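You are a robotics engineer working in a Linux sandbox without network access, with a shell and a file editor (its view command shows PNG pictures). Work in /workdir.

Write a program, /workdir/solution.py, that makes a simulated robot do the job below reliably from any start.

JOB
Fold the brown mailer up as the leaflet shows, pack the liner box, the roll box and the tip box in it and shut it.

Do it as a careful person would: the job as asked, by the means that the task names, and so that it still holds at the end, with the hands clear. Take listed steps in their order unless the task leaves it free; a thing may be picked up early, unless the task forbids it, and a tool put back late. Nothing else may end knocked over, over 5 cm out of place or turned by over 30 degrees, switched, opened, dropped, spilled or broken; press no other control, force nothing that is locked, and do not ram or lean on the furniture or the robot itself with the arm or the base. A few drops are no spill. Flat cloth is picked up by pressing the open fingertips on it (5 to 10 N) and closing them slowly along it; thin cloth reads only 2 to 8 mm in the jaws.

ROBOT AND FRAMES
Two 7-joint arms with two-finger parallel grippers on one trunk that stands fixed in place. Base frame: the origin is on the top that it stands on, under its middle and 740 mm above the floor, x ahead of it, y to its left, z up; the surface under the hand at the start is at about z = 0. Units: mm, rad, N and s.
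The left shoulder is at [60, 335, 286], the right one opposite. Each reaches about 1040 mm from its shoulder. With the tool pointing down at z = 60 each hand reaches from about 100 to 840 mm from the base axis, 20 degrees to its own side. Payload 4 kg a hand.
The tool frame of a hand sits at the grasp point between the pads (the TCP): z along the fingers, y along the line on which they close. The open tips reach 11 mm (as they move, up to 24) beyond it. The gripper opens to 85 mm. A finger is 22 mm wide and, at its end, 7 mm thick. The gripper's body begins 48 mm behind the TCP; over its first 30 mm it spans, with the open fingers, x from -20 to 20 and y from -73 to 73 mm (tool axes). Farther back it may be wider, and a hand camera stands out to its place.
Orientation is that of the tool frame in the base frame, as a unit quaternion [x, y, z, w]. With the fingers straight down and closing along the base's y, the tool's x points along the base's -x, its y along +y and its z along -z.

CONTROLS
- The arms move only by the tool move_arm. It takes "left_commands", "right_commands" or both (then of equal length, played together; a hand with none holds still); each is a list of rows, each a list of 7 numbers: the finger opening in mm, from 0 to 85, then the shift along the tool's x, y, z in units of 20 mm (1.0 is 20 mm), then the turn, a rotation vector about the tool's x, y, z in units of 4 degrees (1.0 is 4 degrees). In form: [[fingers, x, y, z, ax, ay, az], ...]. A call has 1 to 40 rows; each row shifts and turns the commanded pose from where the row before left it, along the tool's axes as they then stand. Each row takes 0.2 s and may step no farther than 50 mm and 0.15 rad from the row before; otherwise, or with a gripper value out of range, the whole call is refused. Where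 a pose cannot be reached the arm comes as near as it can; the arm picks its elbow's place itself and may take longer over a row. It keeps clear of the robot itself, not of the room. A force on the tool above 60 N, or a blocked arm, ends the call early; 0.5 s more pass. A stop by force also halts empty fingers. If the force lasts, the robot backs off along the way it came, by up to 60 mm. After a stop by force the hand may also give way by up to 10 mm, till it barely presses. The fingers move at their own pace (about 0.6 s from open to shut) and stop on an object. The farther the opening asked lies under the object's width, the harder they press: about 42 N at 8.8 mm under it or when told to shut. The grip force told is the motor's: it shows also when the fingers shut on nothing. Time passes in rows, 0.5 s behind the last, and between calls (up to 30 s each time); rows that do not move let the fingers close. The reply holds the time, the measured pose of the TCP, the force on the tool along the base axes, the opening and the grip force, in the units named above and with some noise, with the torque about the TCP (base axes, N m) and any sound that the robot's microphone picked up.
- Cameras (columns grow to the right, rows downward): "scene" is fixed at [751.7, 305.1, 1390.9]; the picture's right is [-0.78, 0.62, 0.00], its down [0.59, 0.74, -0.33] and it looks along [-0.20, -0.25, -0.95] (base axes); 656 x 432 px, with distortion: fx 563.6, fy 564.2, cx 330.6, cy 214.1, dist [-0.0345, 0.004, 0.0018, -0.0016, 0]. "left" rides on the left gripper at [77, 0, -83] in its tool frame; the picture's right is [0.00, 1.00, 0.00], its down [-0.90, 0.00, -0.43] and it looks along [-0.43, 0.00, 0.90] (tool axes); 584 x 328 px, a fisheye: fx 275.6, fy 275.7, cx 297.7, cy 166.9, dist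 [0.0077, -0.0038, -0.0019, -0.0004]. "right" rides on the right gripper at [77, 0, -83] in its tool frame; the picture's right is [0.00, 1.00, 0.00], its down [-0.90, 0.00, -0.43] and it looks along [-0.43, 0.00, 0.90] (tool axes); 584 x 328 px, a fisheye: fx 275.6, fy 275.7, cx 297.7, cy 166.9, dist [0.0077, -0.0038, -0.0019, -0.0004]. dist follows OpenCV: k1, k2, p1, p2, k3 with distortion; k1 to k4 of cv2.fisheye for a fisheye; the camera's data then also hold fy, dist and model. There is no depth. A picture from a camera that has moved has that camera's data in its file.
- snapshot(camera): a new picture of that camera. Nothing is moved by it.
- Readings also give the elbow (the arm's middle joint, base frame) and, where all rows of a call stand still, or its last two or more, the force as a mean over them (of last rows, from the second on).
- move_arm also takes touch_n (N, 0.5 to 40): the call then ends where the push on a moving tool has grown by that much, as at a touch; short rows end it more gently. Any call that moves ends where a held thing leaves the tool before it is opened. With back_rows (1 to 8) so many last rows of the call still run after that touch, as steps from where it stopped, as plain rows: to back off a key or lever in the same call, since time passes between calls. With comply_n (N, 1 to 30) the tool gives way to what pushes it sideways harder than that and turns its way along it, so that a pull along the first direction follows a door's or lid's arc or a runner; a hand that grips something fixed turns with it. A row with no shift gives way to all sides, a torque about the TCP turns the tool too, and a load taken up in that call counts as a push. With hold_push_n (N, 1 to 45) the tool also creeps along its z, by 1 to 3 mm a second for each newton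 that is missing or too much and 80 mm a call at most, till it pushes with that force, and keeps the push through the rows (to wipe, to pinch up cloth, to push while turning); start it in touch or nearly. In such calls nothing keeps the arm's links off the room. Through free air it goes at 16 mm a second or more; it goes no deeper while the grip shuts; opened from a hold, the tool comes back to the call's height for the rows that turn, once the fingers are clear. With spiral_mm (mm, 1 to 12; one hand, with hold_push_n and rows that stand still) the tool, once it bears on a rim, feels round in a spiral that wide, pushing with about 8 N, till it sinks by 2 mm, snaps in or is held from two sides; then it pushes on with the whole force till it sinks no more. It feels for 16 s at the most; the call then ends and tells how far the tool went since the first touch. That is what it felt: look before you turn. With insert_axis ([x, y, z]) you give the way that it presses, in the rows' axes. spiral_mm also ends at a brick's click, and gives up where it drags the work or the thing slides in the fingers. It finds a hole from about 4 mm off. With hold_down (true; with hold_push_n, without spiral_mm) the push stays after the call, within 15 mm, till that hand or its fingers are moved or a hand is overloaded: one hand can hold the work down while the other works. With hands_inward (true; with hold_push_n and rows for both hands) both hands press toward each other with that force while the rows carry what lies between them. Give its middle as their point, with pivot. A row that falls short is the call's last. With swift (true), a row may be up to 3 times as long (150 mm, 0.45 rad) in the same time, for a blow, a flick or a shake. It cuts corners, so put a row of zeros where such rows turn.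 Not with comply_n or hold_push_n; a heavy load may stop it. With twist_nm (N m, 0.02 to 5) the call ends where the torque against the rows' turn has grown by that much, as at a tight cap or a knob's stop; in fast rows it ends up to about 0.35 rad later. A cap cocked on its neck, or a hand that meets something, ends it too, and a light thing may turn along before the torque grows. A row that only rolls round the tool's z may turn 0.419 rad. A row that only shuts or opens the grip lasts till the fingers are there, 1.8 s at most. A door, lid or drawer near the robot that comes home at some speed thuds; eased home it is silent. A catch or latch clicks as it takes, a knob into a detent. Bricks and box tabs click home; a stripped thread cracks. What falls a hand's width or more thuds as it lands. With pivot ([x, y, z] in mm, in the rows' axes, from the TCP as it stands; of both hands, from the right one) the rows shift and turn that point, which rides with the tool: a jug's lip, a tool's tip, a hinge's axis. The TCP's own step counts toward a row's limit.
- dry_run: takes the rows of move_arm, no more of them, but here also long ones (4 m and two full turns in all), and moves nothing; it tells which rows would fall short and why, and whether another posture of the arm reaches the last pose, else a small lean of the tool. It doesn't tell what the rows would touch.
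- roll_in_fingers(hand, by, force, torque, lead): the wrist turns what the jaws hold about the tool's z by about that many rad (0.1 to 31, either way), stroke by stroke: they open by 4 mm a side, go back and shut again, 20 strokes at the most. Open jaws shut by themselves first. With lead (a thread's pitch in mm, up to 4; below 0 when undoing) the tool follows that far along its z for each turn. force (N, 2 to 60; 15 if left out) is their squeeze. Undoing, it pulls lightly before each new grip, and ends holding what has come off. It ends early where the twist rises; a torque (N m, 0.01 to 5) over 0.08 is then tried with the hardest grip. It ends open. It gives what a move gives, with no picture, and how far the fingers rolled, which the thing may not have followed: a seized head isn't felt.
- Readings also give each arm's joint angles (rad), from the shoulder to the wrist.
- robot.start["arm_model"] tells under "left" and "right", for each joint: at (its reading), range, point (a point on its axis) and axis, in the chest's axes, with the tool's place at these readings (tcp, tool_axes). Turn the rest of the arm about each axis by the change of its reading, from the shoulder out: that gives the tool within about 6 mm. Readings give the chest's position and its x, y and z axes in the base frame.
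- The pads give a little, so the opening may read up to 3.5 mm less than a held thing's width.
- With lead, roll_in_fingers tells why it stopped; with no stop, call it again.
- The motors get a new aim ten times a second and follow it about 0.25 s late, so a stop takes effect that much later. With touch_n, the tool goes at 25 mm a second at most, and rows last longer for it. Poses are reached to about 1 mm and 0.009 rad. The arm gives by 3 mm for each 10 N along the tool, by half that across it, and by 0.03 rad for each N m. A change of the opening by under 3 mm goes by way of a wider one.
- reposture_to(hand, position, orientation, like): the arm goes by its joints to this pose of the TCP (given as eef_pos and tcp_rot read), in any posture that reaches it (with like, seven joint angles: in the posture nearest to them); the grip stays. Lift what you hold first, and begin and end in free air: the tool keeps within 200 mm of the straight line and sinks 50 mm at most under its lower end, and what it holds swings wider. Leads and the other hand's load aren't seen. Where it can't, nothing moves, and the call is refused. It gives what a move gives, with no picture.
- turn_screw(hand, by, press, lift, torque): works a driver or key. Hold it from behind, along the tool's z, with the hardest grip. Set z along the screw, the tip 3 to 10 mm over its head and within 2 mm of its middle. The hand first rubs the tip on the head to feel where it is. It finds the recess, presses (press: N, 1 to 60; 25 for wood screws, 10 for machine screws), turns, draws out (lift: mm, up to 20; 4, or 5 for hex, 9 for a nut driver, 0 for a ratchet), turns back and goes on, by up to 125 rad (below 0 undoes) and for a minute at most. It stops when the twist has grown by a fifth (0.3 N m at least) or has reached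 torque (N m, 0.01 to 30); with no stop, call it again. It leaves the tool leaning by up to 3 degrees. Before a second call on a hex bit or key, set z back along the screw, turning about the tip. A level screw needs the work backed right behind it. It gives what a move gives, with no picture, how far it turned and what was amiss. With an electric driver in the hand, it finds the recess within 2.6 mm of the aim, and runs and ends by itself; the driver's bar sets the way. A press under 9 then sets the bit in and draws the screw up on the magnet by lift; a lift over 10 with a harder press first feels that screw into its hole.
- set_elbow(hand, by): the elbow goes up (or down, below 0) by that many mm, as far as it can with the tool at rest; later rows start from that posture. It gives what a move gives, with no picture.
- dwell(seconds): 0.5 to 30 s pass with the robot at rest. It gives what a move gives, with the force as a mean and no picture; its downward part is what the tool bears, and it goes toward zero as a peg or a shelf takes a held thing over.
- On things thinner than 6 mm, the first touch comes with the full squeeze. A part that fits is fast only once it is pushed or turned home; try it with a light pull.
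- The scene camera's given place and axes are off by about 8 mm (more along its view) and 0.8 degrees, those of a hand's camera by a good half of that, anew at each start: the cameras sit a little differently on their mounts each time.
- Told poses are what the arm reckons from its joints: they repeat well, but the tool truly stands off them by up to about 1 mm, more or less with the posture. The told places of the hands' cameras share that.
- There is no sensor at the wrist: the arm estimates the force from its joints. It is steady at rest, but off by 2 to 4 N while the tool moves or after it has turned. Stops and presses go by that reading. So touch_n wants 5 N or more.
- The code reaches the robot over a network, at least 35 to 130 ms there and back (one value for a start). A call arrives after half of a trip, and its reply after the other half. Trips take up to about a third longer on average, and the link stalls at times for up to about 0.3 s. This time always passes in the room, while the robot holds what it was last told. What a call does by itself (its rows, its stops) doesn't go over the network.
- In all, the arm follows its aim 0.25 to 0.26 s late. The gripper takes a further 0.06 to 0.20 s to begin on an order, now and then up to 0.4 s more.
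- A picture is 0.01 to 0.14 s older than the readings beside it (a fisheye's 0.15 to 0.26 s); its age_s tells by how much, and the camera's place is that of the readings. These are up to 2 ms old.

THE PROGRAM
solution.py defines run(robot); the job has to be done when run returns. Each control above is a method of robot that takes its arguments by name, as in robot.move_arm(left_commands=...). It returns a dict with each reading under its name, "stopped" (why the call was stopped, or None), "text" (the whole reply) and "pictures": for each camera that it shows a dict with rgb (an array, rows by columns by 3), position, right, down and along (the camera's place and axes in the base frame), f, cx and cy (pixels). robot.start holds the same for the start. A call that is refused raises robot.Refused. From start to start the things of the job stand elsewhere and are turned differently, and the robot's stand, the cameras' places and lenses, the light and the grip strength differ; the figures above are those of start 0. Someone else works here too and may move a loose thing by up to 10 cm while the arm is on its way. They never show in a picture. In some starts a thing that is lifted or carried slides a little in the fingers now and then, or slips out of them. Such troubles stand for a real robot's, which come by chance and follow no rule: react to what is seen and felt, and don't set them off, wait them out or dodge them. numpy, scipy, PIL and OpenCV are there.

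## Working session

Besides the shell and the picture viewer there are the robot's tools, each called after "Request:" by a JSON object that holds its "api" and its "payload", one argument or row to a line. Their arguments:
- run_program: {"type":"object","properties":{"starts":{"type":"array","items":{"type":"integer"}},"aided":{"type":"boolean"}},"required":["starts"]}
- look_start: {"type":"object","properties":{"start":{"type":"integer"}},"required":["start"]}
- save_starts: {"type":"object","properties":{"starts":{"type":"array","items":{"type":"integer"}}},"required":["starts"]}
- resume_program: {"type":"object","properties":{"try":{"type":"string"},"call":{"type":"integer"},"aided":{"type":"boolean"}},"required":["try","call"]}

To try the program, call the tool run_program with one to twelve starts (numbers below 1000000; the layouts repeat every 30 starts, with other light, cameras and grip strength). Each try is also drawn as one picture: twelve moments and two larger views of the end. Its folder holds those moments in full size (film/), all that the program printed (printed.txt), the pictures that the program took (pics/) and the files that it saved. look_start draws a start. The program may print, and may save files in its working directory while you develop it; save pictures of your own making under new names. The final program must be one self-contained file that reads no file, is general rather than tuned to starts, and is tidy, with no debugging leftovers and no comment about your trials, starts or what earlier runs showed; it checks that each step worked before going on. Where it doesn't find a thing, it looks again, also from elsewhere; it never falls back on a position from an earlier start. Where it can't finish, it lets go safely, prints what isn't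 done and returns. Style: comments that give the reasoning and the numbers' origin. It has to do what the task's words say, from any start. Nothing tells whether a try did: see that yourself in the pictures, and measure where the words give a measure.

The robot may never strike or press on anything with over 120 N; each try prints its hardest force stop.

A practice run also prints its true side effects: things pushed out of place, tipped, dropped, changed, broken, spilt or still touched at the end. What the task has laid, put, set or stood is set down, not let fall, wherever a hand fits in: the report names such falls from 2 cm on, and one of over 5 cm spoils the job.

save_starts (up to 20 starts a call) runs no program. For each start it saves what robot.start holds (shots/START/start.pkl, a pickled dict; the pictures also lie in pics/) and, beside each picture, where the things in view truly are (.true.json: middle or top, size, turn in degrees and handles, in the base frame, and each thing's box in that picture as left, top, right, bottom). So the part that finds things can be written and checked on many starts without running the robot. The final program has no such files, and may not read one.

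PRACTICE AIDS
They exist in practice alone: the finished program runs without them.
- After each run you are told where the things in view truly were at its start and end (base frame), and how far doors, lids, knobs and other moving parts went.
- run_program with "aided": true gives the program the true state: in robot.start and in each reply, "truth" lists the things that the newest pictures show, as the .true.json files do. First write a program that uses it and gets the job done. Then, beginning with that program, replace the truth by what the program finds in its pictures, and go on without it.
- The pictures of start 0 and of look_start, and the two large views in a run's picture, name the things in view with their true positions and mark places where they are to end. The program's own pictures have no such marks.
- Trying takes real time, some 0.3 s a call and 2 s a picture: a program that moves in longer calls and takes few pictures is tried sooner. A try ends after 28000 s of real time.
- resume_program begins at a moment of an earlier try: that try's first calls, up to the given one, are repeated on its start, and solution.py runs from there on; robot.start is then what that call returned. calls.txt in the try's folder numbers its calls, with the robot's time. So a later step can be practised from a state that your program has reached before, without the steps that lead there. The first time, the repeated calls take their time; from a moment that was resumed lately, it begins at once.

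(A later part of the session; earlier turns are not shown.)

```bash
cd /workdir; ./l1 061_start69 0 999 170
```

```text
=== 0 fresh after call 227 wall 2
#346 R[315 -129 115] F[1 0 -1] approach | M[-2 -1 y-1] RWT 93 
#347 R[261 -145 31] F[-1 2 1] !r sw39 q4=2.45 draw_out | M[1 -1 y0] RLW -2 lid 0 
#348 R[261 -145 18] F[1 0 3] !r sw38 q4=2.45 draw_out | M[1 -1 y0] 
#349 R[299 -129 18] F[-1 -3 8] draw_out | M[0 -1 y0] 
#350 R[315 -129 115] F[0 -1 0] draw_out | M[0 -1 y0] 
draw_out tip box None [315. -130.] -2 err [0. 1.] -1
#352 R[202 332 113] F[1 -2 -4] g66 approach | M[0 -1 y0] 
hover_over liner box ('right', np.float64(93.28140632406982)) [203.6 328.9] 93 err [0.6 -0.1] 0
#354 R[203 329 30] F[0 -2 -3] g66 pick | M[0 -1 y0] 
#355 R[203 329 11] F[0 -1 3] g66 pick | M[0 -1 y0] 
#356 R[203 329 6] F[0 -1 3] g40 pick | M[0 -1 y0] 
#357 R[203 329 36] F[2 1 -1] g40 pick | M[0 -1 y0] 
#358 R[190 -5 43] F[1 0 0] g40 put_on_table | M[0 -1 y0] 
#359 R[190 -5 21] F[-3 1 0] g40 set_down | M[0 -1 y0] 
#360 R[190 -5 6] F[1 0 0] g40 set_down | M[0 -1 y0] 
#361 R[190 -5 8] F[1 0 -1] g54 set_down | M[0 -1 y0] 
#362 R[189 -6 123] F[-1 0 -1] g54 put_on_table | M[0 -1 y0] 
#364 R[255 -5 114] F[1 0 -1] approach | M[0 -1 y0] 
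#365 R[190 -39 28] F[3 -3 0] draw_out | M[0 -1 y0] 
#366 R[190 -38 17] F[-3 0 0] draw_out | M[0 -1 y0] 
#367 R[254 -38 17] F[-4 2 5] draw_out | M[0 -1 y0] 
#368 R[255 -7 114] F[-1 3 0] draw_out | M[0 -1 y0] 
draw_out liner box None [255. -5.] 90 err [52. -334.] -3
=== 1 pack after call 368 wall 96
#387 L[400 402 329] F[-2 0 1] !l sw68 step_aside | M[0 -1 y0] 
#388 L[146 650 330] F[-2 0 -1] !l sw69 step_aside | M[0 -1 y0] 
#390 R[305 -225 114] F[-3 1 -1] approach | M[0 -1 y0] 
#391 R[330 -131 29] F[0 1 1] draw_out | M[0 -1 y0] 
#392 R[330 -131 17] F[-1 0 1] draw_out | M[-1 0 y0] 
#393 R[321 -224 17] F[1 3 9] draw_out | M[-1 0 y0] 
#394 R[306 -225 115] F[-1 -2 -1] draw_out | M[-1 0 y0] 
draw_out tip box None [305. -225.] -2 err [-1. -1.] -1
#396 R[306 -225 114] F[0 1 1] g72 approach | M[-1 0 y0] 
hover_over tip box ('right', np.float64(-1.8781030351887775)) [304.2 -224.9] -2 err [-1.8 -0.9] -1
#398 R[304 -226 27] F[0 0 -1] g72 !r sw22 q4=2.42 pick | M[-1 0 y0] 
#399 R[304 -225 9] F[1 0 1] g72 !r sw19 q4=2.43 pick | M[-1 0 y0] 
#400 R[304 -225 3] F[0 0 2] g46 !r sw19 q4=2.43 pick | M[-1 0 y0] 
#401 R[304 -225 34] F[0 1 -1] g46 pick | M[-1 0 y0] 
#402 R[279 -40 102] F[0 -1 -2] g46 !r sw56 pack | M[-1 0 y0] 
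#403 R[33 2 93] F[1 -3 -3] g46 !r sw56 pack | M[-1 0 y0] 
#404 R[33 2 20] F[-1 2 -1] g46 !r sw56 set_down | M[-1 0 y0] 
#405 R[32 2 9] F[2 0 0] g46 !r sw56 set_down | M[-1 0 y0] 
#406 R[32 2 10] F[1 0 -1] g52 !r sw56 set_down | M[-1 0 y0] 
#407 R[20 -27 125] F[-1 0 0] g52 !r sw55 pack | M[-1 0 y0] 
pack tip box None [0. 0.] 0 [31.5 0.8 11.] -180.0 180
FIT 0.87 at [338.7 -4.5] -88.9 true-est M[2 0 y-0] lid -5/0
#430 R[399 -402 330] F[0 0 2] !r sw68 step_aside | M[2 0 y-0] 
#431 R[145 -651 330] F[2 0 3] !r sw70 step_aside | M[2 0 y-0] 
#434 L[160 -5 115] F[-1 1 0] approach | M[2 0 y-0] 
#435 L[249 31 28] F[-1 0 1] draw_out | M[2 0 y-0] 
#436 L[248 30 17] F[-1 -1 -1] draw_out | M[2 0 y-0] 
#437 L[158 27 17] F[3 0 5] draw_out | M[2 0 y-0] 
#438 L[160 -6 116] F[0 0 -3] draw_out | M[2 0 y-0] 
draw_out liner box None [160. -5.] 94 err [0. 3.] -0
#439 L[160 -6 291] F[0 -1 -2] step_aside | M[2 0 y-0] 
#441 L[400 402 330] F[-1 0 -1] step_aside | M[2 0 y-0] 
#442 L[144 650 330] F[0 0 -3] step_aside | M[2 0 y-0] 
#445 R[159 -5 115] F[1 1 0] g66 approach | M[2 0 y-0] 
hover_over liner box ('right', np.float64(93.76507089710019)) [159.8 -7.2] 94 err [-0.2 0.8] -0
#447 R[159 -7 31] F[0 -1 2] g66 pick | M[2 0 y-0] 
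#448 R[159 -7 13] F[0 1 0] g66 pick | M[2 0 y-0] 
#449 R[159 -7 8] F[1 1 1] g40 pick | M[2 0 y-0] 
#450 R[159 -7 38] F[0 1 -1] g40 pick | M[2 0 y-0] 
#451 R[278 -6 103] F[-1 2 -2] g40 pack | M[2 0 y-0] 
#452 R[1 -9 92] F[0 -1 0] g40 pack | M[2 0 y-0] 
#453 R[0 -9 41] F[-2 0 0] g40 set_down | M[2 0 y-0] 
#454 R[1 -9 27] F[2 1 -1] g40 set_down | M[2 0 y-0] 
#455 R[0 -9 29] F[2 1 0] g46 set_down | M[2 -1 y-0] 
#456 R[1 -39 143] F[1 1 -2] g46 pack | M[2 -1 y-0] 
pack liner box None [0. 0.] 0 [0.3 -9.7 27.] -89.0 0
FIT 0.88 at [338.7 -4.4] -88.8 true-est M[2 -1 y-0] lid -5/0
FIT 0.87 at [338.6 -5.8] -88.8 true-est M[0 -1 y-0] lid -5/0
END call 466 wall 650 {'RWT': 93, 'lid': 0, 'RIW': 86, 'ROW': 89, 'FW': 89, 'BW': 87, 'LWT': 92, 'LIW': 87, 'LFE': 89, 'RFE': 90, 'RLW': -2, 'RBE': 89, 'LBE': 89, 'TF': 2
```

```bash
cd /workdir && ./mk && cp solution.py final_v2.py && (python -m pyflakes solution.py 2>/dev/null || python -m py_compile solution.py) ; awk 'length>130' solution.py | wc -l; diff final_v1.py final_v2.py; ls runs | sed -E 's/.*start//' | sort -nu | tr '\n' ' '
```

```text
0
12a13
> import functools
454,456c455,459
<         Gauss-Newton with Cauchy weights, over the frame, the `free` angles and,
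<         to calibrate, the mounts: as the blank's size is known, views with the
<         wrists turned opposite ways tell a camera's error from the blank's place.
---
>         Gauss-Newton with Cauchy weights, over the frame, the `free` angles and
>         the mounts.  As the blank's size is known, views with the wrists turned
>         opposite ways tell a camera's error from the blank's place; that
>         calibrates the mounts.  Later they only give by a fifth of their spread,
>         so that cameras which still disagree by a few mm are averaged.
458c461
<         cameras = sorted({view.camera for view in views}) if calibrate else []
---
>         cameras = sorted({view.camera for view in views})
460,461c463,464
<         spread = np.concatenate([[100, 100, 30], [8] * len(free), *(self.MOUNT_SPREAD for _ in cameras)])
<         expected = np.where(np.arange(len(start)) < 3 + len(free), start, 0)
---
>         spread = np.concatenate([[100, 100, 30], [8] * len(free), *[self.MOUNT_SPREAD / (1 if calibrate else 5)] * len(cameras)])
>         expected = np.where(calibrate & (np.arange(len(start)) >= 3 + len(free)), 0, start)
491c494,496
<         self.frame, self.angles, self.mounts = unpack(x)
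---
>         self.frame, self.angles, mounts = unpack(x)
>         if calibrate:
>             self.mounts = mounts
765c770
<         """Advance till the tool pushes with that force, and keep it up."""
---
>         """Advance till the tool pushes with that force, and keep it up.  Gives the force reached."""
769a775
>         return -vec(*self.reply[hand + '_contact_force']) @ self.frame.R @ direction
774,775c780
<         self.push(hand, newtons, direction)
<         if -vec(*self.reply[hand + '_contact_force']) @ self.frame.R @ direction < newtons / 2:
---
>         if self.push(hand, newtons, direction) < newtons / 2:
989,991c994,997
< def leeway(points):
<     """How much farther from the posts these places on the table are than a grip needs."""
<     return np.min([norm(points - post) - needed for post, needed in POSTS], axis=0)
---
> def obstacles(mailer):
>     """The posts and, once its walls stand, points along the mailer's edges; the open gripper spans 73 to each side."""
>     edges = folded_edges(mailer.frame, mailer.angles)[0, ::5] * (1, 1, 0) if mailer.fixed else ()
>     return [*POSTS, *((point, 82) for point in edges)]
994,995c1000,1008
< def nearest_post(point):
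<     return min((post for post, _ in POSTS), key=lambda post: norm(point - post))
---
> def leeway(points, things):
>     """How much farther from those obstacles these places on the table are than a grip needs."""
>     return functools.reduce(np.minimum, (norm(points - place) - needed for place, needed in things))
> 
> 
> def away_from(things, point):
>     """The level direction from the most hindering of those obstacles to `point`."""
>     place, _ = min(things, key=lambda thing: leeway(point, [thing]))
>     return (point - place) / norm(point - place)
1079c1092
<     roomy = (points[..., 0] > 30) & (norm(points) > 150) & (leeway(points) > spare)
---
>     roomy = (points[..., 0] > 30) & (norm(points) > 150) & (leeway(points, obstacles(bench.mailer)) > spare)
1084c1097
<     """Drag a box from where no hand fits round it to the nearest free place, by a fingertip that leans away from the post."""
---
>     """Drag a box from where no hand fits round it to the nearest free place, by a fingertip that leans away from the obstacle."""
1085a1099
>     things = obstacles(mailer)
1087c1101
<     free = Plan.points()[room_for(bench, name, place.yaw, taken, max(0, leeway(place.origin)) + 35)]
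---
>     free = Plan.points()[room_for(bench, name, place.yaw, taken, max(0, leeway(place.origin, things)) + 35)]
1091,1094c1105,1108
<     post = nearest_post(place.origin)
<     # The fingertip takes the box near its farther end.
<     spot = max((place.out((side * (BOXES[name][0] / 2 - 22), 0, 0)) for side in HAND), key=lambda end: norm(end - post))
<     hands = sorted(HANDS, key=lambda hand: -norm(SHOULDER[hand] - post))
---
>     # The fingertip takes the box near its freer end.  The nearer arm does it, unless the box lies at its own foot.
>     spot = max((place.out((side * (BOXES[name][0] / 2 - 22), 0, 0)) for side in HAND), key=lambda end: leeway(end, things))
>     distance = {hand: norm((spot - SHOULDER[hand])[:2]) for hand in HANDS}
>     hands = sorted(HANDS, key=lambda hand: (distance[hand] < 200, distance[hand]))
1096c1110
<         toward = heading(spot - post) + veer
---
>         toward = heading(away_from(things, spot)) + veer
1123c1137,1138
<         for hand, azimuth in choose_grip(expected, hands) if leeway(expected.origin) > 0 else ():
---
>         roomy = leeway(expected.origin, obstacles(bench.mailer)) > 0
>         for hand, azimuth in choose_grip(expected, hands) if roomy else ():
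1498,1499c1513
<         arms.push(hand, 44)
<         if arms.clicks < clicks + 2:
---
>         if arms.push(hand, 44) < 35 or arms.clicks < clicks + 2:
1681c1695
<             if leeway(spot) < 10:
---
>             if leeway(spot, POSTS) < 10:
1683,1684c1697
<                 away = spot - nearest_post(spot)
<                 arms.go(hand, arms.frame.into(arms.aim[hand].shifted(*(40 * away / norm(away)))))
---
>                 arms.go(hand, arms.frame.into(arms.aim[hand].shifted(*(40 * away_from(POSTS, spot)))))
1774a1788,1789
>             # The look also resets the left arm, whose shoulder may have flipped over so close to the hand.
>             bench.watch({'lid': (mailer.angles['lid'], -32, 24)})
1812c1827
<         until(bench, f'Packing the {name}', lambda attempt: pack(bench, name), done, tries=7)
---
>         until(bench, f'Packing the {name}', lambda attempt: pack(bench, name), done, tries=12)
0 1 3 4 6 8 9 10 11 12 15 16 18 19 20 21 23 25 26 27 30 32 34 35 37 39 43 44 46 47 50 52 66 68 69 70 76 80 81 84 85 87 88 89 90 91 93 95 101 102 103 105 108 109 
```

Request:
{"api": "run_program", "payload": {
  "starts": [122,124,127,134,137,142,143,146,135,139,129,121],
  "aided": false
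}}

```text
start 122: the program ran to its end; ended at 1237 s after 387 calls; force stops 0; side effects: none; picture: runs/062_start122/film.png
truly, at the start (base frame, mm): brown mailer middle [339.0, 5.0, 2.0], turned 137.0 degrees; liner box middle [281.0, 309.0, 8.0], turned -13.0 degrees; brown mailer inside top [336.0, 2.0, 3.0], turned 137.0 degrees; roll box middle [44.0, 179.0, 8.0], turned -31.0 degrees; tip box middle [692.0, -251.0, 8.0], turned 47.0 degrees; brown mailer left wall top middle [465.0, -113.0, 2.0], turned to 0.0 degrees (shut 90.0, open 0.0); brown mailer left outer wall middle [437.0, -87.0, 2.0], turned to -0.0 degrees (shut 90.0, open 0.0); brown mailer left inner wall middle [493.0, -139.0, 2.0], turned to 0.0 degrees (shut 90.0, open 0.0); brown mailer left back ear middle [364.0, -146.0, 2.0], turned to 0.0 degrees (shut 90.0, open 0.0); brown mailer left front ear middle [491.0, -10.0, 2.0], turned to -0.0 degrees (shut 90.0, open 0.0); brown mailer right front ear middle [314.0, 155.0, 2.0], turned to -0.0 degrees (shut 90.0, open 0.0); brown mailer back wall middle [274.0, -65.0, 2.0], turned to -0.0 degrees (shut 90.0, open 0.0); brown mailer left lid wing middle [294.0, -210.0, 2.0], turned to 0.0 degrees (shut 90.0, open 0.0); brown mailer front wall middle [403.0, 73.0, 2.0], turned to 0.0 degrees (shut 90.0, open 0.0); brown mailer lid middle [211.0, -133.0, 2.0], turned to -0.0 degrees (shut 90.0, open 0.0); brown mailer right outer wall middle [241.0, 96.0, 2.0], turned to -0.0 degrees (shut 90.0, open 0.0)
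truly, at the end (base frame, mm): brown mailer left wall top middle [337.0, 102.0, 73.0], turned to 90.7 degrees (shut 90.0, open 0.0); brown mailer right wall top middle [327.0, -88.0, 72.0], turned to 91.8 degrees (shut 90.0, open 0.0); brown mailer left lid wing middle [338.0, 92.0, 45.0], turned to 93.5 degrees (shut 90.0, open 0.0); brown mailer right lid wing middle [329.0, -79.0, 45.0], turned to 92.7 degrees (shut 90.0, open 0.0); brown mailer lid middle [333.0, 7.0, 71.0], turned to 90.1 degrees (shut 90.0, open 0.0); brown mailer left outer wall middle [338.0, 106.0, 37.0], turned to 89.6 degrees (shut 90.0, open 0.0); brown mailer left inner wall middle [337.0, 98.0, 37.0], turned to 88.7 degrees (shut 90.0, open 0.0); brown mailer right outer wall middle [327.0, -91.0, 37.0], turned to 89.6 degrees (shut 90.0, open 0.0); brown mailer right inner wall middle [328.0, -84.0, 37.0], turned to 87.6 degrees (shut 90.0, open 0.0); brown mailer tuck flap middle [276.0, 10.0, 38.0], turned to 89.6 degrees (shut 90.0, open 0.0); brown mailer front wall middle [273.0, 10.0, 37.0], turned to 89.1 degrees (shut 90.0, open 0.0); brown mailer back wall middle [391.0, 4.0, 37.0], turned to 91.1 degrees (shut 90.0, open 0.0)
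truly, parts that move: brown mailer left wall top turns from 90 (shut) to 0 (open) degrees: 0 at the start, 0 to 93.9 on the way, 90.7 at the end; brown mailer left outer wall turns from 90 (shut) to 0 (open) degrees: -0 at the start, -0.1 to 90.4 on the way, 89.6 at the end; brown mailer left inner wall turns from 90 (shut) to 0 (open) degrees: 0 at the start, 0 to 135.2 on the way, 88.7 at the end; brown mailer left back ear turns from 90 (shut) to 0 (open) degrees: 0 at the start, -28 to 143.6 on the way, 89.5 at the end; brown mailer left front ear turns from 90 (shut) to 0 (open) degrees: -0 at the start, -40 to 149.9 on the way, 89.5 at the end; brown mailer right front ear turns from 90 (shut) to 0 (open) degrees: -0 at the start, -40 to 149.7 on the way, 89.5 at the end; brown mailer back wall turns from 90 (shut) to 0 (open) degrees: -0 at the start, -0 to 147.2 on the way, 91.1 at the end; brown mailer left lid wing turns from 90 (shut) to 0 (open) degrees: 0 at the start, 0 to 156.9 on the way, 93.5 at the end
The left side wall: a pose was out of reach
The mailer is folded, packed and shut.

start 124: the program ran to its end; ended at 1227 s after 382 calls; force stops 0; side effects: none; picture: runs/062_start124/film.png
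truly, at the start (base frame, mm): brown mailer middle [393.0, -9.0, 2.0], turned 168.0 degrees; liner box middle [49.0, 141.0, 8.0], turned 178.0 degrees; brown mailer inside top [392.0, -13.0, 3.0], turned 168.0 degrees; roll box middle [219.0, 239.0, 8.0], turned 96.0 degrees; tip box middle [663.0, -253.0, 8.0], turned 125.0 degrees; brown mailer left back ear middle [492.0, -126.0, 2.0], turned to 0.0 degrees (shut 90.0, open 0.0); brown mailer left lid wing middle [464.0, -216.0, 2.0], turned to 0.0 degrees (shut 90.0, open 0.0); brown mailer back wall middle [373.0, -102.0, 2.0], turned to -0.0 degrees (shut 90.0, open 0.0); brown mailer lid middle [353.0, -192.0, 2.0], turned to -0.0 degrees (shut 90.0, open 0.0); brown mailer left outer wall middle [524.0, -38.0, 2.0], turned to -0.0 degrees (shut 90.0, open 0.0); brown mailer left wall top middle [562.0, -46.0, 2.0], turned to 0.0 degrees (shut 90.0, open 0.0); brown mailer tuck flap middle [334.0, -279.0, 2.0], turned to -0.0 degrees (shut 90.0, open 0.0); brown mailer left inner wall middle [599.0, -54.0, 2.0], turned to 0.0 degrees (shut 90.0, open 0.0); brown mailer right back ear middle [255.0, -74.0, 2.0], turned to 0.0 degrees (shut 90.0, open 0.0); brown mailer right lid wing middle [242.0, -168.0, 2.0], turned to 0.0 degrees (shut 90.0, open 0.0); brown mailer front wall middle [413.0, 83.0, 2.0], turned to 0.0 degrees (shut 90.0, open 0.0)
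truly, at the end (base frame, mm): brown mailer right wall top middle [335.0, -95.0, 72.0], turned to 91.5 degrees (shut 90.0, open 0.0); brown mailer left wall top middle [344.0, 96.0, 73.0], turned to 90.3 degrees (shut 90.0, open 0.0); brown mailer right lid wing middle [337.0, -85.0, 45.0], turned to 93.5 degrees (shut 90.0, open 0.0); brown mailer left lid wing middle [344.0, 86.0, 45.0], turned to 93.3 degrees (shut 90.0, open 0.0); brown mailer right outer wall middle [335.0, -98.0, 37.0], turned to 89.6 degrees (shut 90.0, open 0.0); brown mailer left outer wall middle [344.0, 99.0, 37.0], turned to 89.6 degrees (shut 90.0, open 0.0); brown mailer lid middle [340.0, 0.0, 71.0], turned to 90.4 degrees (shut 90.0, open 0.0); brown mailer right inner wall middle [336.0, -91.0, 37.0], turned to 87.9 degrees (shut 90.0, open 0.0); brown mailer left inner wall middle [343.0, 92.0, 38.0], turned to 89.1 degrees (shut 90.0, open 0.0); brown mailer tuck flap middle [283.0, 3.0, 37.0], turned to 89.2 degrees (shut 90.0, open 0.0); brown mailer front wall middle [280.0, 3.0, 37.0], turned to 88.5 degrees (shut 90.0, open 0.0); brown mailer back wall middle [398.0, -2.0, 37.0], turned to 91.1 degrees (shut 90.0, open 0.0)
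truly, parts that move: brown mailer left back ear turns from 90 (shut) to 0 (open) degrees: 0 at the start, -27.9 to 143.1 on the way, 89.5 at the end; brown mailer left lid wing turns from 90 (shut) to 0 (open) degrees: 0 at the start, 0 to 156.6 on the way, 93.3 at the end; brown mailer back wall turns from 90 (shut) to 0 (open) degrees: -0 at the start, -0 to 147.1 on the way, 91.1 at the end; brown mailer lid turns from 90 (shut) to 0 (open) degrees: -0 at the start, -61.2 to 90.4 on the way, 90.4 at the end; brown mailer left outer wall turns from 90 (shut) to 0 (open) degrees: -0 at the start, -0.1 to 90.4 on the way, 89.6 at the end; brown mailer left wall top turns from 90 (shut) to 0 (open) degrees: 0 at the start, -0.1 to 93.8 on the way, 90.3 at the end; brown mailer tuck flap turns from 90 (shut) to 0 (open) degrees: -0 at the start, -1.9 to 116.4 on the way, 89.2 at the end; brown mailer left inner wall turns from 90 (shut) to 0 (open) degrees: 0 at the start, -0.1 to 137.9 on the way, 89.1 at the end
Packing the tip box: the box slipped out of the fingers
The mailer is folded, packed and shut.

start 127: the program ran to its end; ended at 1244 s after 397 calls; force stops 0; side effects: none; picture: runs/062_start127/film.png
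truly, at the start (base frame, mm): brown mailer middle [474.0, -1.0, 2.0], turned 139.0 degrees; liner box middle [236.0, 302.0, 8.0], turned -36.0 degrees; brown mailer inside top [471.0, -5.0, 3.0], turned 139.0 degrees; roll box middle [157.0, 83.0, 8.0], turned -26.0 degrees; tip box middle [754.0, -184.0, 8.0], turned 104.0 degrees; brown mailer left lid wing middle [438.0, -218.0, 2.0], turned to 0.0 degrees (shut 90.0, open 0.0); brown mailer left back ear middle [505.0, -151.0, 2.0], turned to 0.0 degrees (shut 90.0, open 0.0); brown mailer lid middle [352.0, -144.0, 2.0], turned to -0.0 degrees (shut 90.0, open 0.0); brown mailer right front ear middle [442.0, 148.0, 2.0], turned to -0.0 degrees (shut 90.0, open 0.0); brown mailer back wall middle [412.0, -73.0, 2.0], turned to -0.0 degrees (shut 90.0, open 0.0); brown mailer right inner wall middle [313.0, 136.0, 2.0], turned to 0.0 degrees (shut 90.0, open 0.0); brown mailer right wall top middle [342.0, 111.0, 2.0], turned to 0.0 degrees (shut 90.0, open 0.0); brown mailer tuck flap middle [294.0, -212.0, 2.0], turned to -0.0 degrees (shut 90.0, open 0.0); brown mailer right outer wall middle [372.0, 86.0, 2.0], turned to -0.0 degrees (shut 90.0, open 0.0); brown mailer left outer wall middle [576.0, -89.0, 2.0], turned to -0.0 degrees (shut 90.0, open 0.0); brown mailer left wall top middle [605.0, -114.0, 2.0], turned to 0.0 degrees (shut 90.0, open 0.0)
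truly, at the end (base frame, mm): brown mailer left wall top middle [348.0, 109.0, 73.0], turned to 90.5 degrees (shut 90.0, open 0.0); brown mailer right wall top middle [340.0, -81.0, 72.0], turned to 92.0 degrees (shut 90.0, open 0.0); brown mailer left lid wing middle [349.0, 99.0, 44.0], turned to 93.6 degrees (shut 90.0, open 0.0); brown mailer lid middle [344.0, 14.0, 70.0], turned to 91.2 degrees (shut 90.0, open 0.0); brown mailer left outer wall middle [348.0, 112.0, 37.0], turned to 89.6 degrees (shut 90.0, open 0.0); brown mailer right lid wing middle [341.0, -71.0, 44.0], turned to 94.4 degrees (shut 90.0, open 0.0); brown mailer left inner wall middle [348.0, 105.0, 38.0], turned to 89.0 degrees (shut 90.0, open 0.0); brown mailer right outer wall middle [340.0, -85.0, 37.0], turned to 89.6 degrees (shut 90.0, open 0.0); brown mailer right inner wall middle [340.0, -78.0, 37.0], turned to 87.4 degrees (shut 90.0, open 0.0); brown mailer front wall middle [284.0, 16.0, 37.0], turned to 89.2 degrees (shut 90.0, open 0.0); brown mailer tuck flap middle [287.0, 16.0, 36.0], turned to 88.5 degrees (shut 90.0, open 0.0); brown mailer back wall middle [402.0, 11.0, 37.0], turned to 91.1 degrees (shut 90.0, open 0.0)
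truly, parts that move: brown mailer left lid wing turns from 90 (shut) to 0 (open) degrees: 0 at the start, 0 to 157.4 on the way, 93.6 at the end; brown mailer left back ear turns from 90 (shut) to 0 (open) degrees: 0 at the start, -34.3 to 144.3 on the way, 89.5 at the end; brown mailer lid turns from 90 (shut) to 0 (open) degrees: -0 at the start, -63.1 to 91.2 on the way, 91.2 at the end; brown mailer right front ear turns from 90 (shut) to 0 (open) degrees: -0 at the start, -40.1 to 149.4 on the way, 89.5 at the end; brown mailer back wall turns from 90 (shut) to 0 (open) degrees: -0 at the start, -0 to 148.6 on the way, 91.1 at the end; brown mailer right inner wall turns from 90 (shut) to 0 (open) degrees: 0 at the start, 0 to 136.3 on the way, 87.4 at the end; brown mailer right wall top turns from 90 (shut) to 0 (open) degrees: 0 at the start, 0 to 93.7 on the way, 92 at the end; brown mailer tuck flap turns from 90 (shut) to 0 (open) degrees: -0 at the start, -1.3 to 117.8 on the way, 88.5 at the end
The left side wall: a pose was out of reach
The mailer is folded, packed and shut.

start 134: the program ran to its end; ended at 1445 s after 450 calls; force stops 0; side effects: none; picture: runs/062_start134/film.png
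truly, at the start (base frame, mm): brown mailer middle [413.0, -12.0, 2.0], turned 152.0 degrees; liner box middle [74.0, 179.0, 8.0], turned -87.0 degrees; brown mailer inside top [411.0, -16.0, 3.0], turned 152.0 degrees; roll box middle [249.0, 207.0, 8.0], turned -47.0 degrees; tip box middle [786.0, -144.0, 8.0], turned -60.0 degrees; brown mailer left back ear middle [477.0, -151.0, 2.0], turned to 0.0 degrees (shut 90.0, open 0.0); brown mailer back wall middle [369.0, -96.0, 2.0], turned to -0.0 degrees (shut 90.0, open 0.0); brown mailer left lid wing middle [426.0, -231.0, 2.0], turned to 0.0 degrees (shut 90.0, open 0.0); brown mailer left outer wall middle [532.0, -75.0, 2.0], turned to -0.0 degrees (shut 90.0, open 0.0); brown mailer lid middle [326.0, -178.0, 2.0], turned to -0.0 degrees (shut 90.0, open 0.0); brown mailer right front ear middle [349.0, 126.0, 2.0], turned to -0.0 degrees (shut 90.0, open 0.0); brown mailer left wall top middle [566.0, -93.0, 2.0], turned to 0.0 degrees (shut 90.0, open 0.0); brown mailer front wall middle [457.0, 71.0, 2.0], turned to 0.0 degrees (shut 90.0, open 0.0); brown mailer left inner wall middle [600.0, -110.0, 2.0], turned to 0.0 degrees (shut 90.0, open 0.0); brown mailer left front ear middle [564.0, 14.0, 2.0], turned to -0.0 degrees (shut 90.0, open 0.0); brown mailer right back ear middle [262.0, -39.0, 2.0], turned to 0.0 degrees (shut 90.0, open 0.0)
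truly, at the end (base frame, mm): brown mailer left wall top middle [346.0, 105.0, 73.0], turned to 90.0 degrees (shut 90.0, open 0.0); brown mailer right wall top middle [333.0, -85.0, 73.0], turned to 90.4 degrees (shut 90.0, open 0.0); brown mailer left lid wing middle [347.0, 95.0, 45.0], turned to 93.6 degrees (shut 90.0, open 0.0); brown mailer lid middle [340.0, 10.0, 71.0], turned to 90.4 degrees (shut 90.0, open 0.0); brown mailer right lid wing middle [335.0, -76.0, 45.0], turned to 93.1 degrees (shut 90.0, open 0.0); brown mailer left outer wall middle [347.0, 108.0, 37.0], turned to 89.6 degrees (shut 90.0, open 0.0); brown mailer left inner wall middle [346.0, 101.0, 38.0], turned to 89.4 degrees (shut 90.0, open 0.0); brown mailer right outer wall middle [333.0, -88.0, 37.0], turned to 89.6 degrees (shut 90.0, open 0.0); brown mailer right inner wall middle [334.0, -81.0, 38.0], turned to 89.0 degrees (shut 90.0, open 0.0); brown mailer tuck flap middle [284.0, 14.0, 37.0], turned to 89.2 degrees (shut 90.0, open 0.0); brown mailer front wall middle [280.0, 14.0, 37.0], turned to 88.9 degrees (shut 90.0, open 0.0); brown mailer back wall middle [398.0, 6.0, 37.0], turned to 91.1 degrees (shut 90.0, open 0.0)
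truly, parts that move: brown mailer left back ear turns from 90 (shut) to 0 (open) degrees: 0 at the start, -31.3 to 144.5 on the way, 89.5 at the end; brown mailer back wall turns from 90 (shut) to 0 (open) degrees: -0 at the start, -0 to 148 on the way, 91.1 at the end; brown mailer left lid wing turns from 90 (shut) to 0 (open) degrees: 0 at the start, 0 to 157.2 on the way, 93.6 at the end; brown mailer left outer wall turns from 90 (shut) to 0 (open) degrees: -0 at the start, -0.1 to 90.4 on the way, 89.6 at the end; brown mailer lid turns from 90 (shut) to 0 (open) degrees: -0 at the start, -62 to 90.4 on the way, 90.4 at the end; brown mailer right front ear turns from 90 (shut) to 0 (open) degrees: -0 at the start, -35.9 to 148.8 on the way, 89.5 at the end; brown mailer left wall top turns from 90 (shut) to 0 (open) degrees: 0 at the start, -0.1 to 93.3 on the way, 90 at the end; brown mailer front wall turns from 90 (shut) to 0 (open) degrees: 0 at the start, 0 to 149 on the way, 88.9 at the end
Turning the blank: the box slipped out of the fingers
The left side wall: a pose was out of reach
Packing the liner box: the box slipped out of the fingers
The mailer is folded, packed and shut.

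start 137: the program ran to its end; ended at 1200 s after 370 calls; force stops 0; side effects: none; picture: runs/062_start137/film.png
truly, at the start (base frame, mm): brown mailer middle [430.0, -117.0, 2.0], turned 33.0 degrees; liner box middle [163.0, 234.0, 8.0], turned 147.0 degrees; brown mailer inside top [428.0, -114.0, 3.0], turned 33.0 degrees; roll box middle [91.0, 179.0, 8.0], turned 135.0 degrees; tip box middle [788.0, -206.0, 8.0], turned -67.0 degrees; brown mailer right lid wing middle [421.0, 102.0, 2.0], turned to 0.0 degrees (shut 90.0, open 0.0); brown mailer right back ear middle [480.0, 27.0, 2.0], turned to 0.0 degrees (shut 90.0, open 0.0); brown mailer front wall middle [482.0, -196.0, 2.0], turned to 0.0 degrees (shut 90.0, open 0.0); brown mailer left front ear middle [380.0, -262.0, 2.0], turned to -0.0 degrees (shut 90.0, open 0.0); brown mailer lid middle [326.0, 39.0, 2.0], turned to -0.0 degrees (shut 90.0, open 0.0); brown mailer tuck flap middle [277.0, 113.0, 2.0], turned to -0.0 degrees (shut 90.0, open 0.0); brown mailer left outer wall middle [318.0, -191.0, 2.0], turned to -0.0 degrees (shut 90.0, open 0.0); brown mailer left wall top middle [286.0, -213.0, 2.0], turned to 0.0 degrees (shut 90.0, open 0.0); brown mailer back wall middle [378.0, -38.0, 2.0], turned to -0.0 degrees (shut 90.0, open 0.0); brown mailer left back ear middle [277.0, -107.0, 2.0], turned to 0.0 degrees (shut 90.0, open 0.0); brown mailer left inner wall middle [254.0, -234.0, 2.0], turned to 0.0 degrees (shut 90.0, open 0.0)
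truly, at the end (base frame, mm): brown mailer right wall top middle [338.0, -108.0, 72.0], turned to 92.1 degrees (shut 90.0, open 0.0); brown mailer left wall top middle [336.0, 82.0, 73.0], turned to 90.5 degrees (shut 90.0, open 0.0); brown mailer right lid wing middle [339.0, -98.0, 45.0], turned to 94.1 degrees (shut 90.0, open 0.0); brown mailer lid middle [337.0, -13.0, 71.0], turned to 90.4 degrees (shut 90.0, open 0.0); brown mailer left lid wing middle [337.0, 72.0, 45.0], turned to 94.5 degrees (shut 90.0, open 0.0); brown mailer right outer wall middle [338.0, -112.0, 37.0], turned to 89.6 degrees (shut 90.0, open 0.0); brown mailer right inner wall middle [338.0, -104.0, 37.0], turned to 87.4 degrees (shut 90.0, open 0.0); brown mailer left outer wall middle [336.0, 86.0, 37.0], turned to 89.6 degrees (shut 90.0, open 0.0); brown mailer left inner wall middle [336.0, 78.0, 38.0], turned to 88.9 degrees (shut 90.0, open 0.0); brown mailer tuck flap middle [280.0, -14.0, 38.0], turned to 89.3 degrees (shut 90.0, open 0.0); brown mailer front wall middle [277.0, -14.0, 37.0], turned to 89.2 degrees (shut 90.0, open 0.0); brown mailer back wall middle [395.0, -12.0, 37.0], turned to 91.1 degrees (shut 90.0, open 0.0)
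truly, parts that move: brown mailer right lid wing turns from 90 (shut) to 0 (open) degrees: 0 at the start, 0 to 157.9 on the way, 94.1 at the end; brown mailer right back ear turns from 90 (shut) to 0 (open) degrees: 0 at the start, -38.6 to 143.7 on the way, 89.5 at the end; brown mailer front wall turns from 90 (shut) to 0 (open) degrees: 0 at the start, 0 to 150.4 on the way, 89.2 at the end; brown mailer left front ear turns from 90 (shut) to 0 (open) degrees: -0 at the start, -41.7 to 149.2 on the way, 89.5 at the end; brown mailer lid turns from 90 (shut) to 0 (open) degrees: -0 at the start, -64.4 to 90.4 on the way, 90.4 at the end; brown mailer tuck flap turns from 90 (shut) to 0 (open) degrees: -0 at the start, -1.2 to 116.2 on the way, 89.3 at the end; brown mailer left outer wall turns from 90 (shut) to 0 (open) degrees: -0 at the start, -0.1 to 90.4 on the way, 89.6 at the end; brown mailer left wall top turns from 90 (shut) to 0 (open) degrees: 0 at the start, -0.1 to 93.9 on the way, 90.5 at the end
The mailer is folded, packed and shut.

start 142: the program ran to its end; ended at 1293 s after 397 calls; force stops 0; side effects: none; picture: runs/062_start142/film.png
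truly, at the start (base frame, mm): brown mailer middle [480.0, 46.0, 2.0], turned 172.0 degrees; liner box middle [245.0, 307.0, 8.0], turned -42.0 degrees; brown mailer inside top [479.0, 42.0, 3.0], turned 172.0 degrees; roll box middle [72.0, 147.0, 8.0], turned 101.0 degrees; tip box middle [721.0, -230.0, 8.0], turned 168.0 degrees; brown mailer lid middle [455.0, -140.0, 2.0], turned to -0.0 degrees (shut 90.0, open 0.0); brown mailer back wall middle [467.0, -48.0, 2.0], turned to -0.0 degrees (shut 90.0, open 0.0); brown mailer right lid wing middle [343.0, -125.0, 2.0], turned to 0.0 degrees (shut 90.0, open 0.0); brown mailer tuck flap middle [443.0, -228.0, 2.0], turned to -0.0 degrees (shut 90.0, open 0.0); brown mailer left lid wing middle [568.0, -155.0, 2.0], turned to 0.0 degrees (shut 90.0, open 0.0); brown mailer right back ear middle [347.0, -30.0, 2.0], turned to 0.0 degrees (shut 90.0, open 0.0); brown mailer left back ear middle [588.0, -62.0, 2.0], turned to 0.0 degrees (shut 90.0, open 0.0); brown mailer right outer wall middle [347.0, 64.0, 2.0], turned to -0.0 degrees (shut 90.0, open 0.0); brown mailer right front ear middle [372.0, 155.0, 2.0], turned to -0.0 degrees (shut 90.0, open 0.0); brown mailer left outer wall middle [613.0, 29.0, 2.0], turned to -0.0 degrees (shut 90.0, open 0.0); brown mailer front wall middle [492.0, 140.0, 2.0], turned to 0.0 degrees (shut 90.0, open 0.0)
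truly, at the end (base frame, mm): brown mailer right wall top middle [334.0, -97.0, 72.0], turned to 91.8 degrees (shut 90.0, open 0.0); brown mailer left wall top middle [340.0, 94.0, 73.0], turned to 90.8 degrees (shut 90.0, open 0.0); brown mailer right lid wing middle [335.0, -87.0, 45.0], turned to 94.1 degrees (shut 90.0, open 0.0); brown mailer left lid wing middle [341.0, 83.0, 45.0], turned to 94.4 degrees (shut 90.0, open 0.0); brown mailer lid middle [337.0, -2.0, 71.0], turned to 90.4 degrees (shut 90.0, open 0.0); brown mailer right outer wall middle [334.0, -100.0, 37.0], turned to 89.6 degrees (shut 90.0, open 0.0); brown mailer right inner wall middle [334.0, -93.0, 37.0], turned to 87.6 degrees (shut 90.0, open 0.0); brown mailer left outer wall middle [341.0, 97.0, 37.0], turned to 89.6 degrees (shut 90.0, open 0.0); brown mailer left inner wall middle [340.0, 90.0, 37.0], turned to 88.6 degrees (shut 90.0, open 0.0); brown mailer tuck flap middle [281.0, 0.0, 38.0], turned to 89.3 degrees (shut 90.0, open 0.0); brown mailer front wall middle [278.0, 1.0, 37.0], turned to 89.2 degrees (shut 90.0, open 0.0); brown mailer back wall middle [395.0, -4.0, 37.0], turned to 91.1 degrees (shut 90.0, open 0.0)
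truly, parts that move: brown mailer lid turns from 90 (shut) to 0 (open) degrees: -0 at the start, -62.1 to 90.4 on the way, 90.4 at the end; brown mailer back wall turns from 90 (shut) to 0 (open) degrees: -0 at the start, -0 to 147.8 on the way, 91.1 at the end; brown mailer right lid wing turns from 90 (shut) to 0 (open) degrees: 0 at the start, 0 to 157.8 on the way, 94.1 at the end; brown mailer tuck flap turns from 90 (shut) to 0 (open) degrees: -0 at the start, -1.5 to 117.8 on the way, 89.3 at the end; brown mailer left lid wing turns from 90 (shut) to 0 (open) degrees: 0 at the start, 0 to 159.1 on the way, 94.4 at the end; brown mailer right back ear turns from 90 (shut) to 0 (open) degrees: 0 at the start, -30.6 to 145.1 on the way, 89.5 at the end; brown mailer left back ear turns from 90 (shut) to 0 (open) degrees: 0 at the start, -30.6 to 144.1 on the way, 89.5 at the end; brown mailer right outer wall turns from 90 (shut) to 0 (open) degrees: -0 at the start, -0.1 to 90.4 on the way, 89.6 at the end
Packing the roll box: the box slipped out of the fingers
The mailer is folded, packed and shut.

start 143: the program ran to its end; ended at 1581 s after 484 calls; force stops 0; side effects: none; picture: runs/062_start143/film.png
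truly, at the start (base frame, mm): brown mailer middle [509.0, -80.0, 2.0], turned 120.0 degrees; liner box middle [172.0, 30.0, 8.0], turned 78.0 degrees; brown mailer inside top [505.0, -82.0, 3.0], turned 120.0 degrees; roll box middle [95.0, 165.0, 8.0], turned 154.0 degrees; tip box middle [754.0, -200.0, 8.0], turned -105.0 degrees; brown mailer right wall top middle [424.0, 71.0, 2.0], turned to 0.0 degrees (shut 90.0, open 0.0); brown mailer right inner wall middle [405.0, 104.0, 2.0], turned to 0.0 degrees (shut 90.0, open 0.0); brown mailer right outer wall middle [443.0, 37.0, 2.0], turned to -0.0 degrees (shut 90.0, open 0.0); brown mailer right front ear middle [530.0, 72.0, 2.0], turned to -0.0 degrees (shut 90.0, open 0.0); brown mailer left back ear middle [488.0, -231.0, 2.0], turned to 0.0 degrees (shut 90.0, open 0.0); brown mailer right back ear middle [368.0, -20.0, 2.0], turned to 0.0 degrees (shut 90.0, open 0.0); brown mailer left lid wing middle [402.0, -271.0, 2.0], turned to 0.0 degrees (shut 90.0, open 0.0); brown mailer left outer wall middle [575.0, -196.0, 2.0], turned to -0.0 degrees (shut 90.0, open 0.0); brown mailer left wall top middle [594.0, -230.0, 2.0], turned to 0.0 degrees (shut 90.0, open 0.0); brown mailer left inner wall middle [613.0, -263.0, 2.0], turned to 0.0 degrees (shut 90.0, open 0.0); brown mailer back wall middle [427.0, -126.0, 2.0], turned to -0.0 degrees (shut 90.0, open 0.0)
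truly, at the end (base frame, mm): brown mailer left wall top middle [346.0, 103.0, 73.0], turned to 80.0 degrees (shut 90.0, open 0.0); brown mailer right wall top middle [330.0, -87.0, 72.0], turned to 91.3 degrees (shut 90.0, open 0.0); brown mailer left lid wing middle [346.0, 93.0, 45.0], turned to 94.0 degrees (shut 90.0, open 0.0); brown mailer right lid wing middle [332.0, -78.0, 45.0], turned to 92.6 degrees (shut 90.0, open 0.0); brown mailer lid middle [338.0, 8.0, 71.0], turned to 90.4 degrees (shut 90.0, open 0.0); brown mailer left inner wall middle [345.0, 99.0, 39.0], turned to 99.3 degrees (shut 90.0, open 0.0); brown mailer left outer wall middle [346.0, 106.0, 37.0], turned to 89.7 degrees (shut 90.0, open 0.0); brown mailer right outer wall middle [330.0, -90.0, 37.0], turned to 89.6 degrees (shut 90.0, open 0.0); brown mailer right inner wall middle [331.0, -83.0, 37.0], turned to 88.1 degrees (shut 90.0, open 0.0); brown mailer tuck flap middle [282.0, 13.0, 37.0], turned to 89.2 degrees (shut 90.0, open 0.0); brown mailer front wall middle [279.0, 13.0, 37.0], turned to 89.1 degrees (shut 90.0, open 0.0); brown mailer back wall middle [396.0, 3.0, 37.0], turned to 91.1 degrees (shut 90.0, open 0.0)
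truly, parts that move: brown mailer right wall top turns from 90 (shut) to 0 (open) degrees: 0 at the start, 0 to 93.1 on the way, 91.3 at the end; brown mailer right inner wall turns from 90 (shut) to 0 (open) degrees: 0 at the start, 0 to 135.7 on the way, 88.1 at the end; brown mailer right outer wall turns from 90 (shut) to 0 (open) degrees: -0 at the start, -0.1 to 90.4 on the way, 89.6 at the end; brown mailer right front ear turns from 90 (shut) to 0 (open) degrees: -0 at the start, -37.3 to 148.9 on the way, 89.5 at the end; brown mailer left back ear turns from 90 (shut) to 0 (open) degrees: 0 at the start, -30.1 to 143.9 on the way, 89.5 at the end; brown mailer right back ear turns from 90 (shut) to 0 (open) degrees: 0 at the start, -30.1 to 143.4 on the way, 89.5 at the end; brown mailer left lid wing turns from 90 (shut) to 0 (open) degrees: 0 at the start, 0 to 157.7 on the way, 94 at the end; brown mailer left outer wall turns from 90 (shut) to 0 (open) degrees: -0 at the start, -0.1 to 90.4 on the way, 89.7 at the end
The left side wall: a pose was out of reach
Packing the roll box: the box slipped out of the fingers
Packing the liner box: missed the liner box
The mailer is folded, packed and shut.

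start 146: the program ran to its end; ended at 1221 s after 390 calls; force stops 0; side effects: none; picture: runs/062_start146/film.png
truly, at the start (base frame, mm): brown mailer middle [481.0, -153.0, 2.0], turned 111.0 degrees; liner box middle [304.0, 104.0, 8.0], turned -91.0 degrees; brown mailer inside top [478.0, -154.0, 3.0], turned 111.0 degrees; roll box middle [516.0, 52.0, 8.0], turned -158.0 degrees; tip box middle [442.0, -582.0, 8.0], turned -135.0 degrees; brown mailer left back ear middle [438.0, -299.0, 2.0], turned to 0.0 degrees (shut 90.0, open 0.0); brown mailer left lid wing middle [347.0, -326.0, 2.0], turned to 0.0 degrees (shut 90.0, open 0.0); brown mailer left outer wall middle [529.0, -278.0, 2.0], turned to -0.0 degrees (shut 90.0, open 0.0); brown mailer left wall top middle [543.0, -314.0, 2.0], turned to 0.0 degrees (shut 90.0, open 0.0); brown mailer left inner wall middle [557.0, -350.0, 2.0], turned to 0.0 degrees (shut 90.0, open 0.0); brown mailer right front ear middle [525.0, -6.0, 2.0], turned to -0.0 degrees (shut 90.0, open 0.0); brown mailer back wall middle [393.0, -187.0, 2.0], turned to -0.0 degrees (shut 90.0, open 0.0); brown mailer lid middle [306.0, -220.0, 2.0], turned to -0.0 degrees (shut 90.0, open 0.0); brown mailer right outer wall middle [433.0, -28.0, 2.0], turned to -0.0 degrees (shut 90.0, open 0.0); brown mailer right wall top middle [420.0, 9.0, 2.0], turned to 0.0 degrees (shut 90.0, open 0.0); brown mailer front wall middle [569.0, -119.0, 2.0], turned to 0.0 degrees (shut 90.0, open 0.0)
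truly, at the end (base frame, mm): brown mailer middle [337.0, 11.0, 2.0], turned -94.0 degrees; brown mailer left wall top middle [343.0, 106.0, 73.0], turned to 90.3 degrees (shut 90.0, open 0.0); brown mailer right wall top middle [331.0, -84.0, 72.0], turned to 91.9 degrees (shut 90.0, open 0.0); brown mailer left lid wing middle [343.0, 96.0, 45.0], turned to 94.5 degrees (shut 90.0, open 0.0); brown mailer lid middle [337.0, 11.0, 71.0], turned to 90.3 degrees (shut 90.0, open 0.0); brown mailer right lid wing middle [332.0, -75.0, 45.0], turned to 93.2 degrees (shut 90.0, open 0.0); brown mailer left outer wall middle [343.0, 109.0, 37.0], turned to 89.6 degrees (shut 90.0, open 0.0); brown mailer left inner wall middle [343.0, 102.0, 38.0], turned to 89.2 degrees (shut 90.0, open 0.0); brown mailer right outer wall middle [331.0, -87.0, 37.0], turned to 89.6 degrees (shut 90.0, open 0.0); brown mailer right inner wall middle [331.0, -80.0, 37.0], turned to 87.6 degrees (shut 90.0, open 0.0); brown mailer tuck flap middle [281.0, 15.0, 38.0], turned to 89.4 degrees (shut 90.0, open 0.0); brown mailer front wall middle [278.0, 15.0, 37.0], turned to 89.2 degrees (shut 90.0, open 0.0); brown mailer back wall middle [395.0, 7.0, 37.0], turned to 91.1 degrees (shut 90.0, open 0.0)
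truly, parts that move: brown mailer left back ear turns from 90 (shut) to 0 (open) degrees: 0 at the start, -32.3 to 144.2 on the way, 89.5 at the end; brown mailer left lid wing turns from 90 (shut) to 0 (open) degrees: 0 at the start, 0 to 158.5 on the way, 94.5 at the end; brown mailer left outer wall turns from 90 (shut) to 0 (open) degrees: -0 at the start, -0.1 to 90.4 on the way, 89.6 at the end; brown mailer left wall top turns from 90 (shut) to 0 (open) degrees: 0 at the start, -0.1 to 93.6 on the way, 90.3 at the end; brown mailer left inner wall turns from 90 (shut) to 0 (open) degrees: 0 at the start, -0.1 to 136.5 on the way, 89.2 at the end; brown mailer right front ear turns from 90 (shut) to 0 (open) degrees: -0 at the start, -39.9 to 149.9 on the way, 89.5 at the end; brown mailer back wall turns from 90 (shut) to 0 (open) degrees: -0 at the start, -0 to 148.2 on the way, 91.1 at the end; brown mailer lid turns from 90 (shut) to 0 (open) degrees: -0 at the start, -62 to 90.3 on the way, 90.3 at the end
The left side wall: a pose was out of reach
The mailer is folded, packed and shut.

start 135: the program ran to its end; ended at 1245 s after 394 calls; force stops 0; side effects: none; picture: runs/062_start135/film.png
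truly, at the start (base frame, mm): brown mailer middle [461.0, -206.0, 2.0], turned 59.0 degrees; liner box middle [460.0, 267.0, 8.0], turned -120.0 degrees; brown mailer inside top [457.0, -204.0, 3.0], turned 59.0 degrees; roll box middle [371.0, 94.0, 8.0], turned -50.0 degrees; tip box middle [504.0, -520.0, 8.0], turned -146.0 degrees; brown mailer right inner wall middle [570.0, -25.0, 2.0], turned to 0.0 degrees (shut 90.0, open 0.0); brown mailer right wall top middle [550.0, -58.0, 2.0], turned to 0.0 degrees (shut 90.0, open 0.0); brown mailer left front ear middle [478.0, -358.0, 2.0], turned to -0.0 degrees (shut 90.0, open 0.0); brown mailer right outer wall middle [530.0, -91.0, 2.0], turned to -0.0 degrees (shut 90.0, open 0.0); brown mailer left outer wall middle [392.0, -321.0, 2.0], turned to -0.0 degrees (shut 90.0, open 0.0); brown mailer left wall top middle [372.0, -354.0, 2.0], turned to 0.0 degrees (shut 90.0, open 0.0); brown mailer right back ear middle [444.0, -54.0, 2.0], turned to 0.0 degrees (shut 90.0, open 0.0); brown mailer front wall middle [542.0, -255.0, 2.0], turned to 0.0 degrees (shut 90.0, open 0.0); brown mailer left inner wall middle [352.0, -387.0, 2.0], turned to 0.0 degrees (shut 90.0, open 0.0); brown mailer right front ear middle [603.0, -150.0, 2.0], turned to -0.0 degrees (shut 90.0, open 0.0); brown mailer right lid wing middle [359.0, -12.0, 2.0], turned to 0.0 degrees (shut 90.0, open 0.0)
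truly, at the end (base frame, mm): brown mailer right wall top middle [338.0, -106.0, 72.0], turned to 92.4 degrees (shut 90.0, open 0.0); brown mailer left wall top middle [338.0, 85.0, 73.0], turned to 90.3 degrees (shut 90.0, open 0.0); brown mailer right lid wing middle [338.0, -96.0, 45.0], turned to 93.5 degrees (shut 90.0, open 0.0); brown mailer lid middle [338.0, -10.0, 72.0], turned to 89.8 degrees (shut 90.0, open 0.0); brown mailer left lid wing middle [339.0, 75.0, 45.0], turned to 94.3 degrees (shut 90.0, open 0.0); brown mailer right outer wall middle [338.0, -109.0, 37.0], turned to 89.6 degrees (shut 90.0, open 0.0); brown mailer right inner wall middle [338.0, -102.0, 37.0], turned to 87.1 degrees (shut 90.0, open 0.0); brown mailer left outer wall middle [338.0, 88.0, 37.0], turned to 89.6 degrees (shut 90.0, open 0.0); brown mailer left inner wall middle [338.0, 81.0, 38.0], turned to 89.1 degrees (shut 90.0, open 0.0); brown mailer tuck flap middle [282.0, -10.0, 39.0], turned to 89.9 degrees (shut 90.0, open 0.0); brown mailer front wall middle [279.0, -10.0, 37.0], turned to 89.1 degrees (shut 90.0, open 0.0); brown mailer back wall middle [396.0, -11.0, 37.0], turned to 91.1 degrees (shut 90.0, open 0.0)
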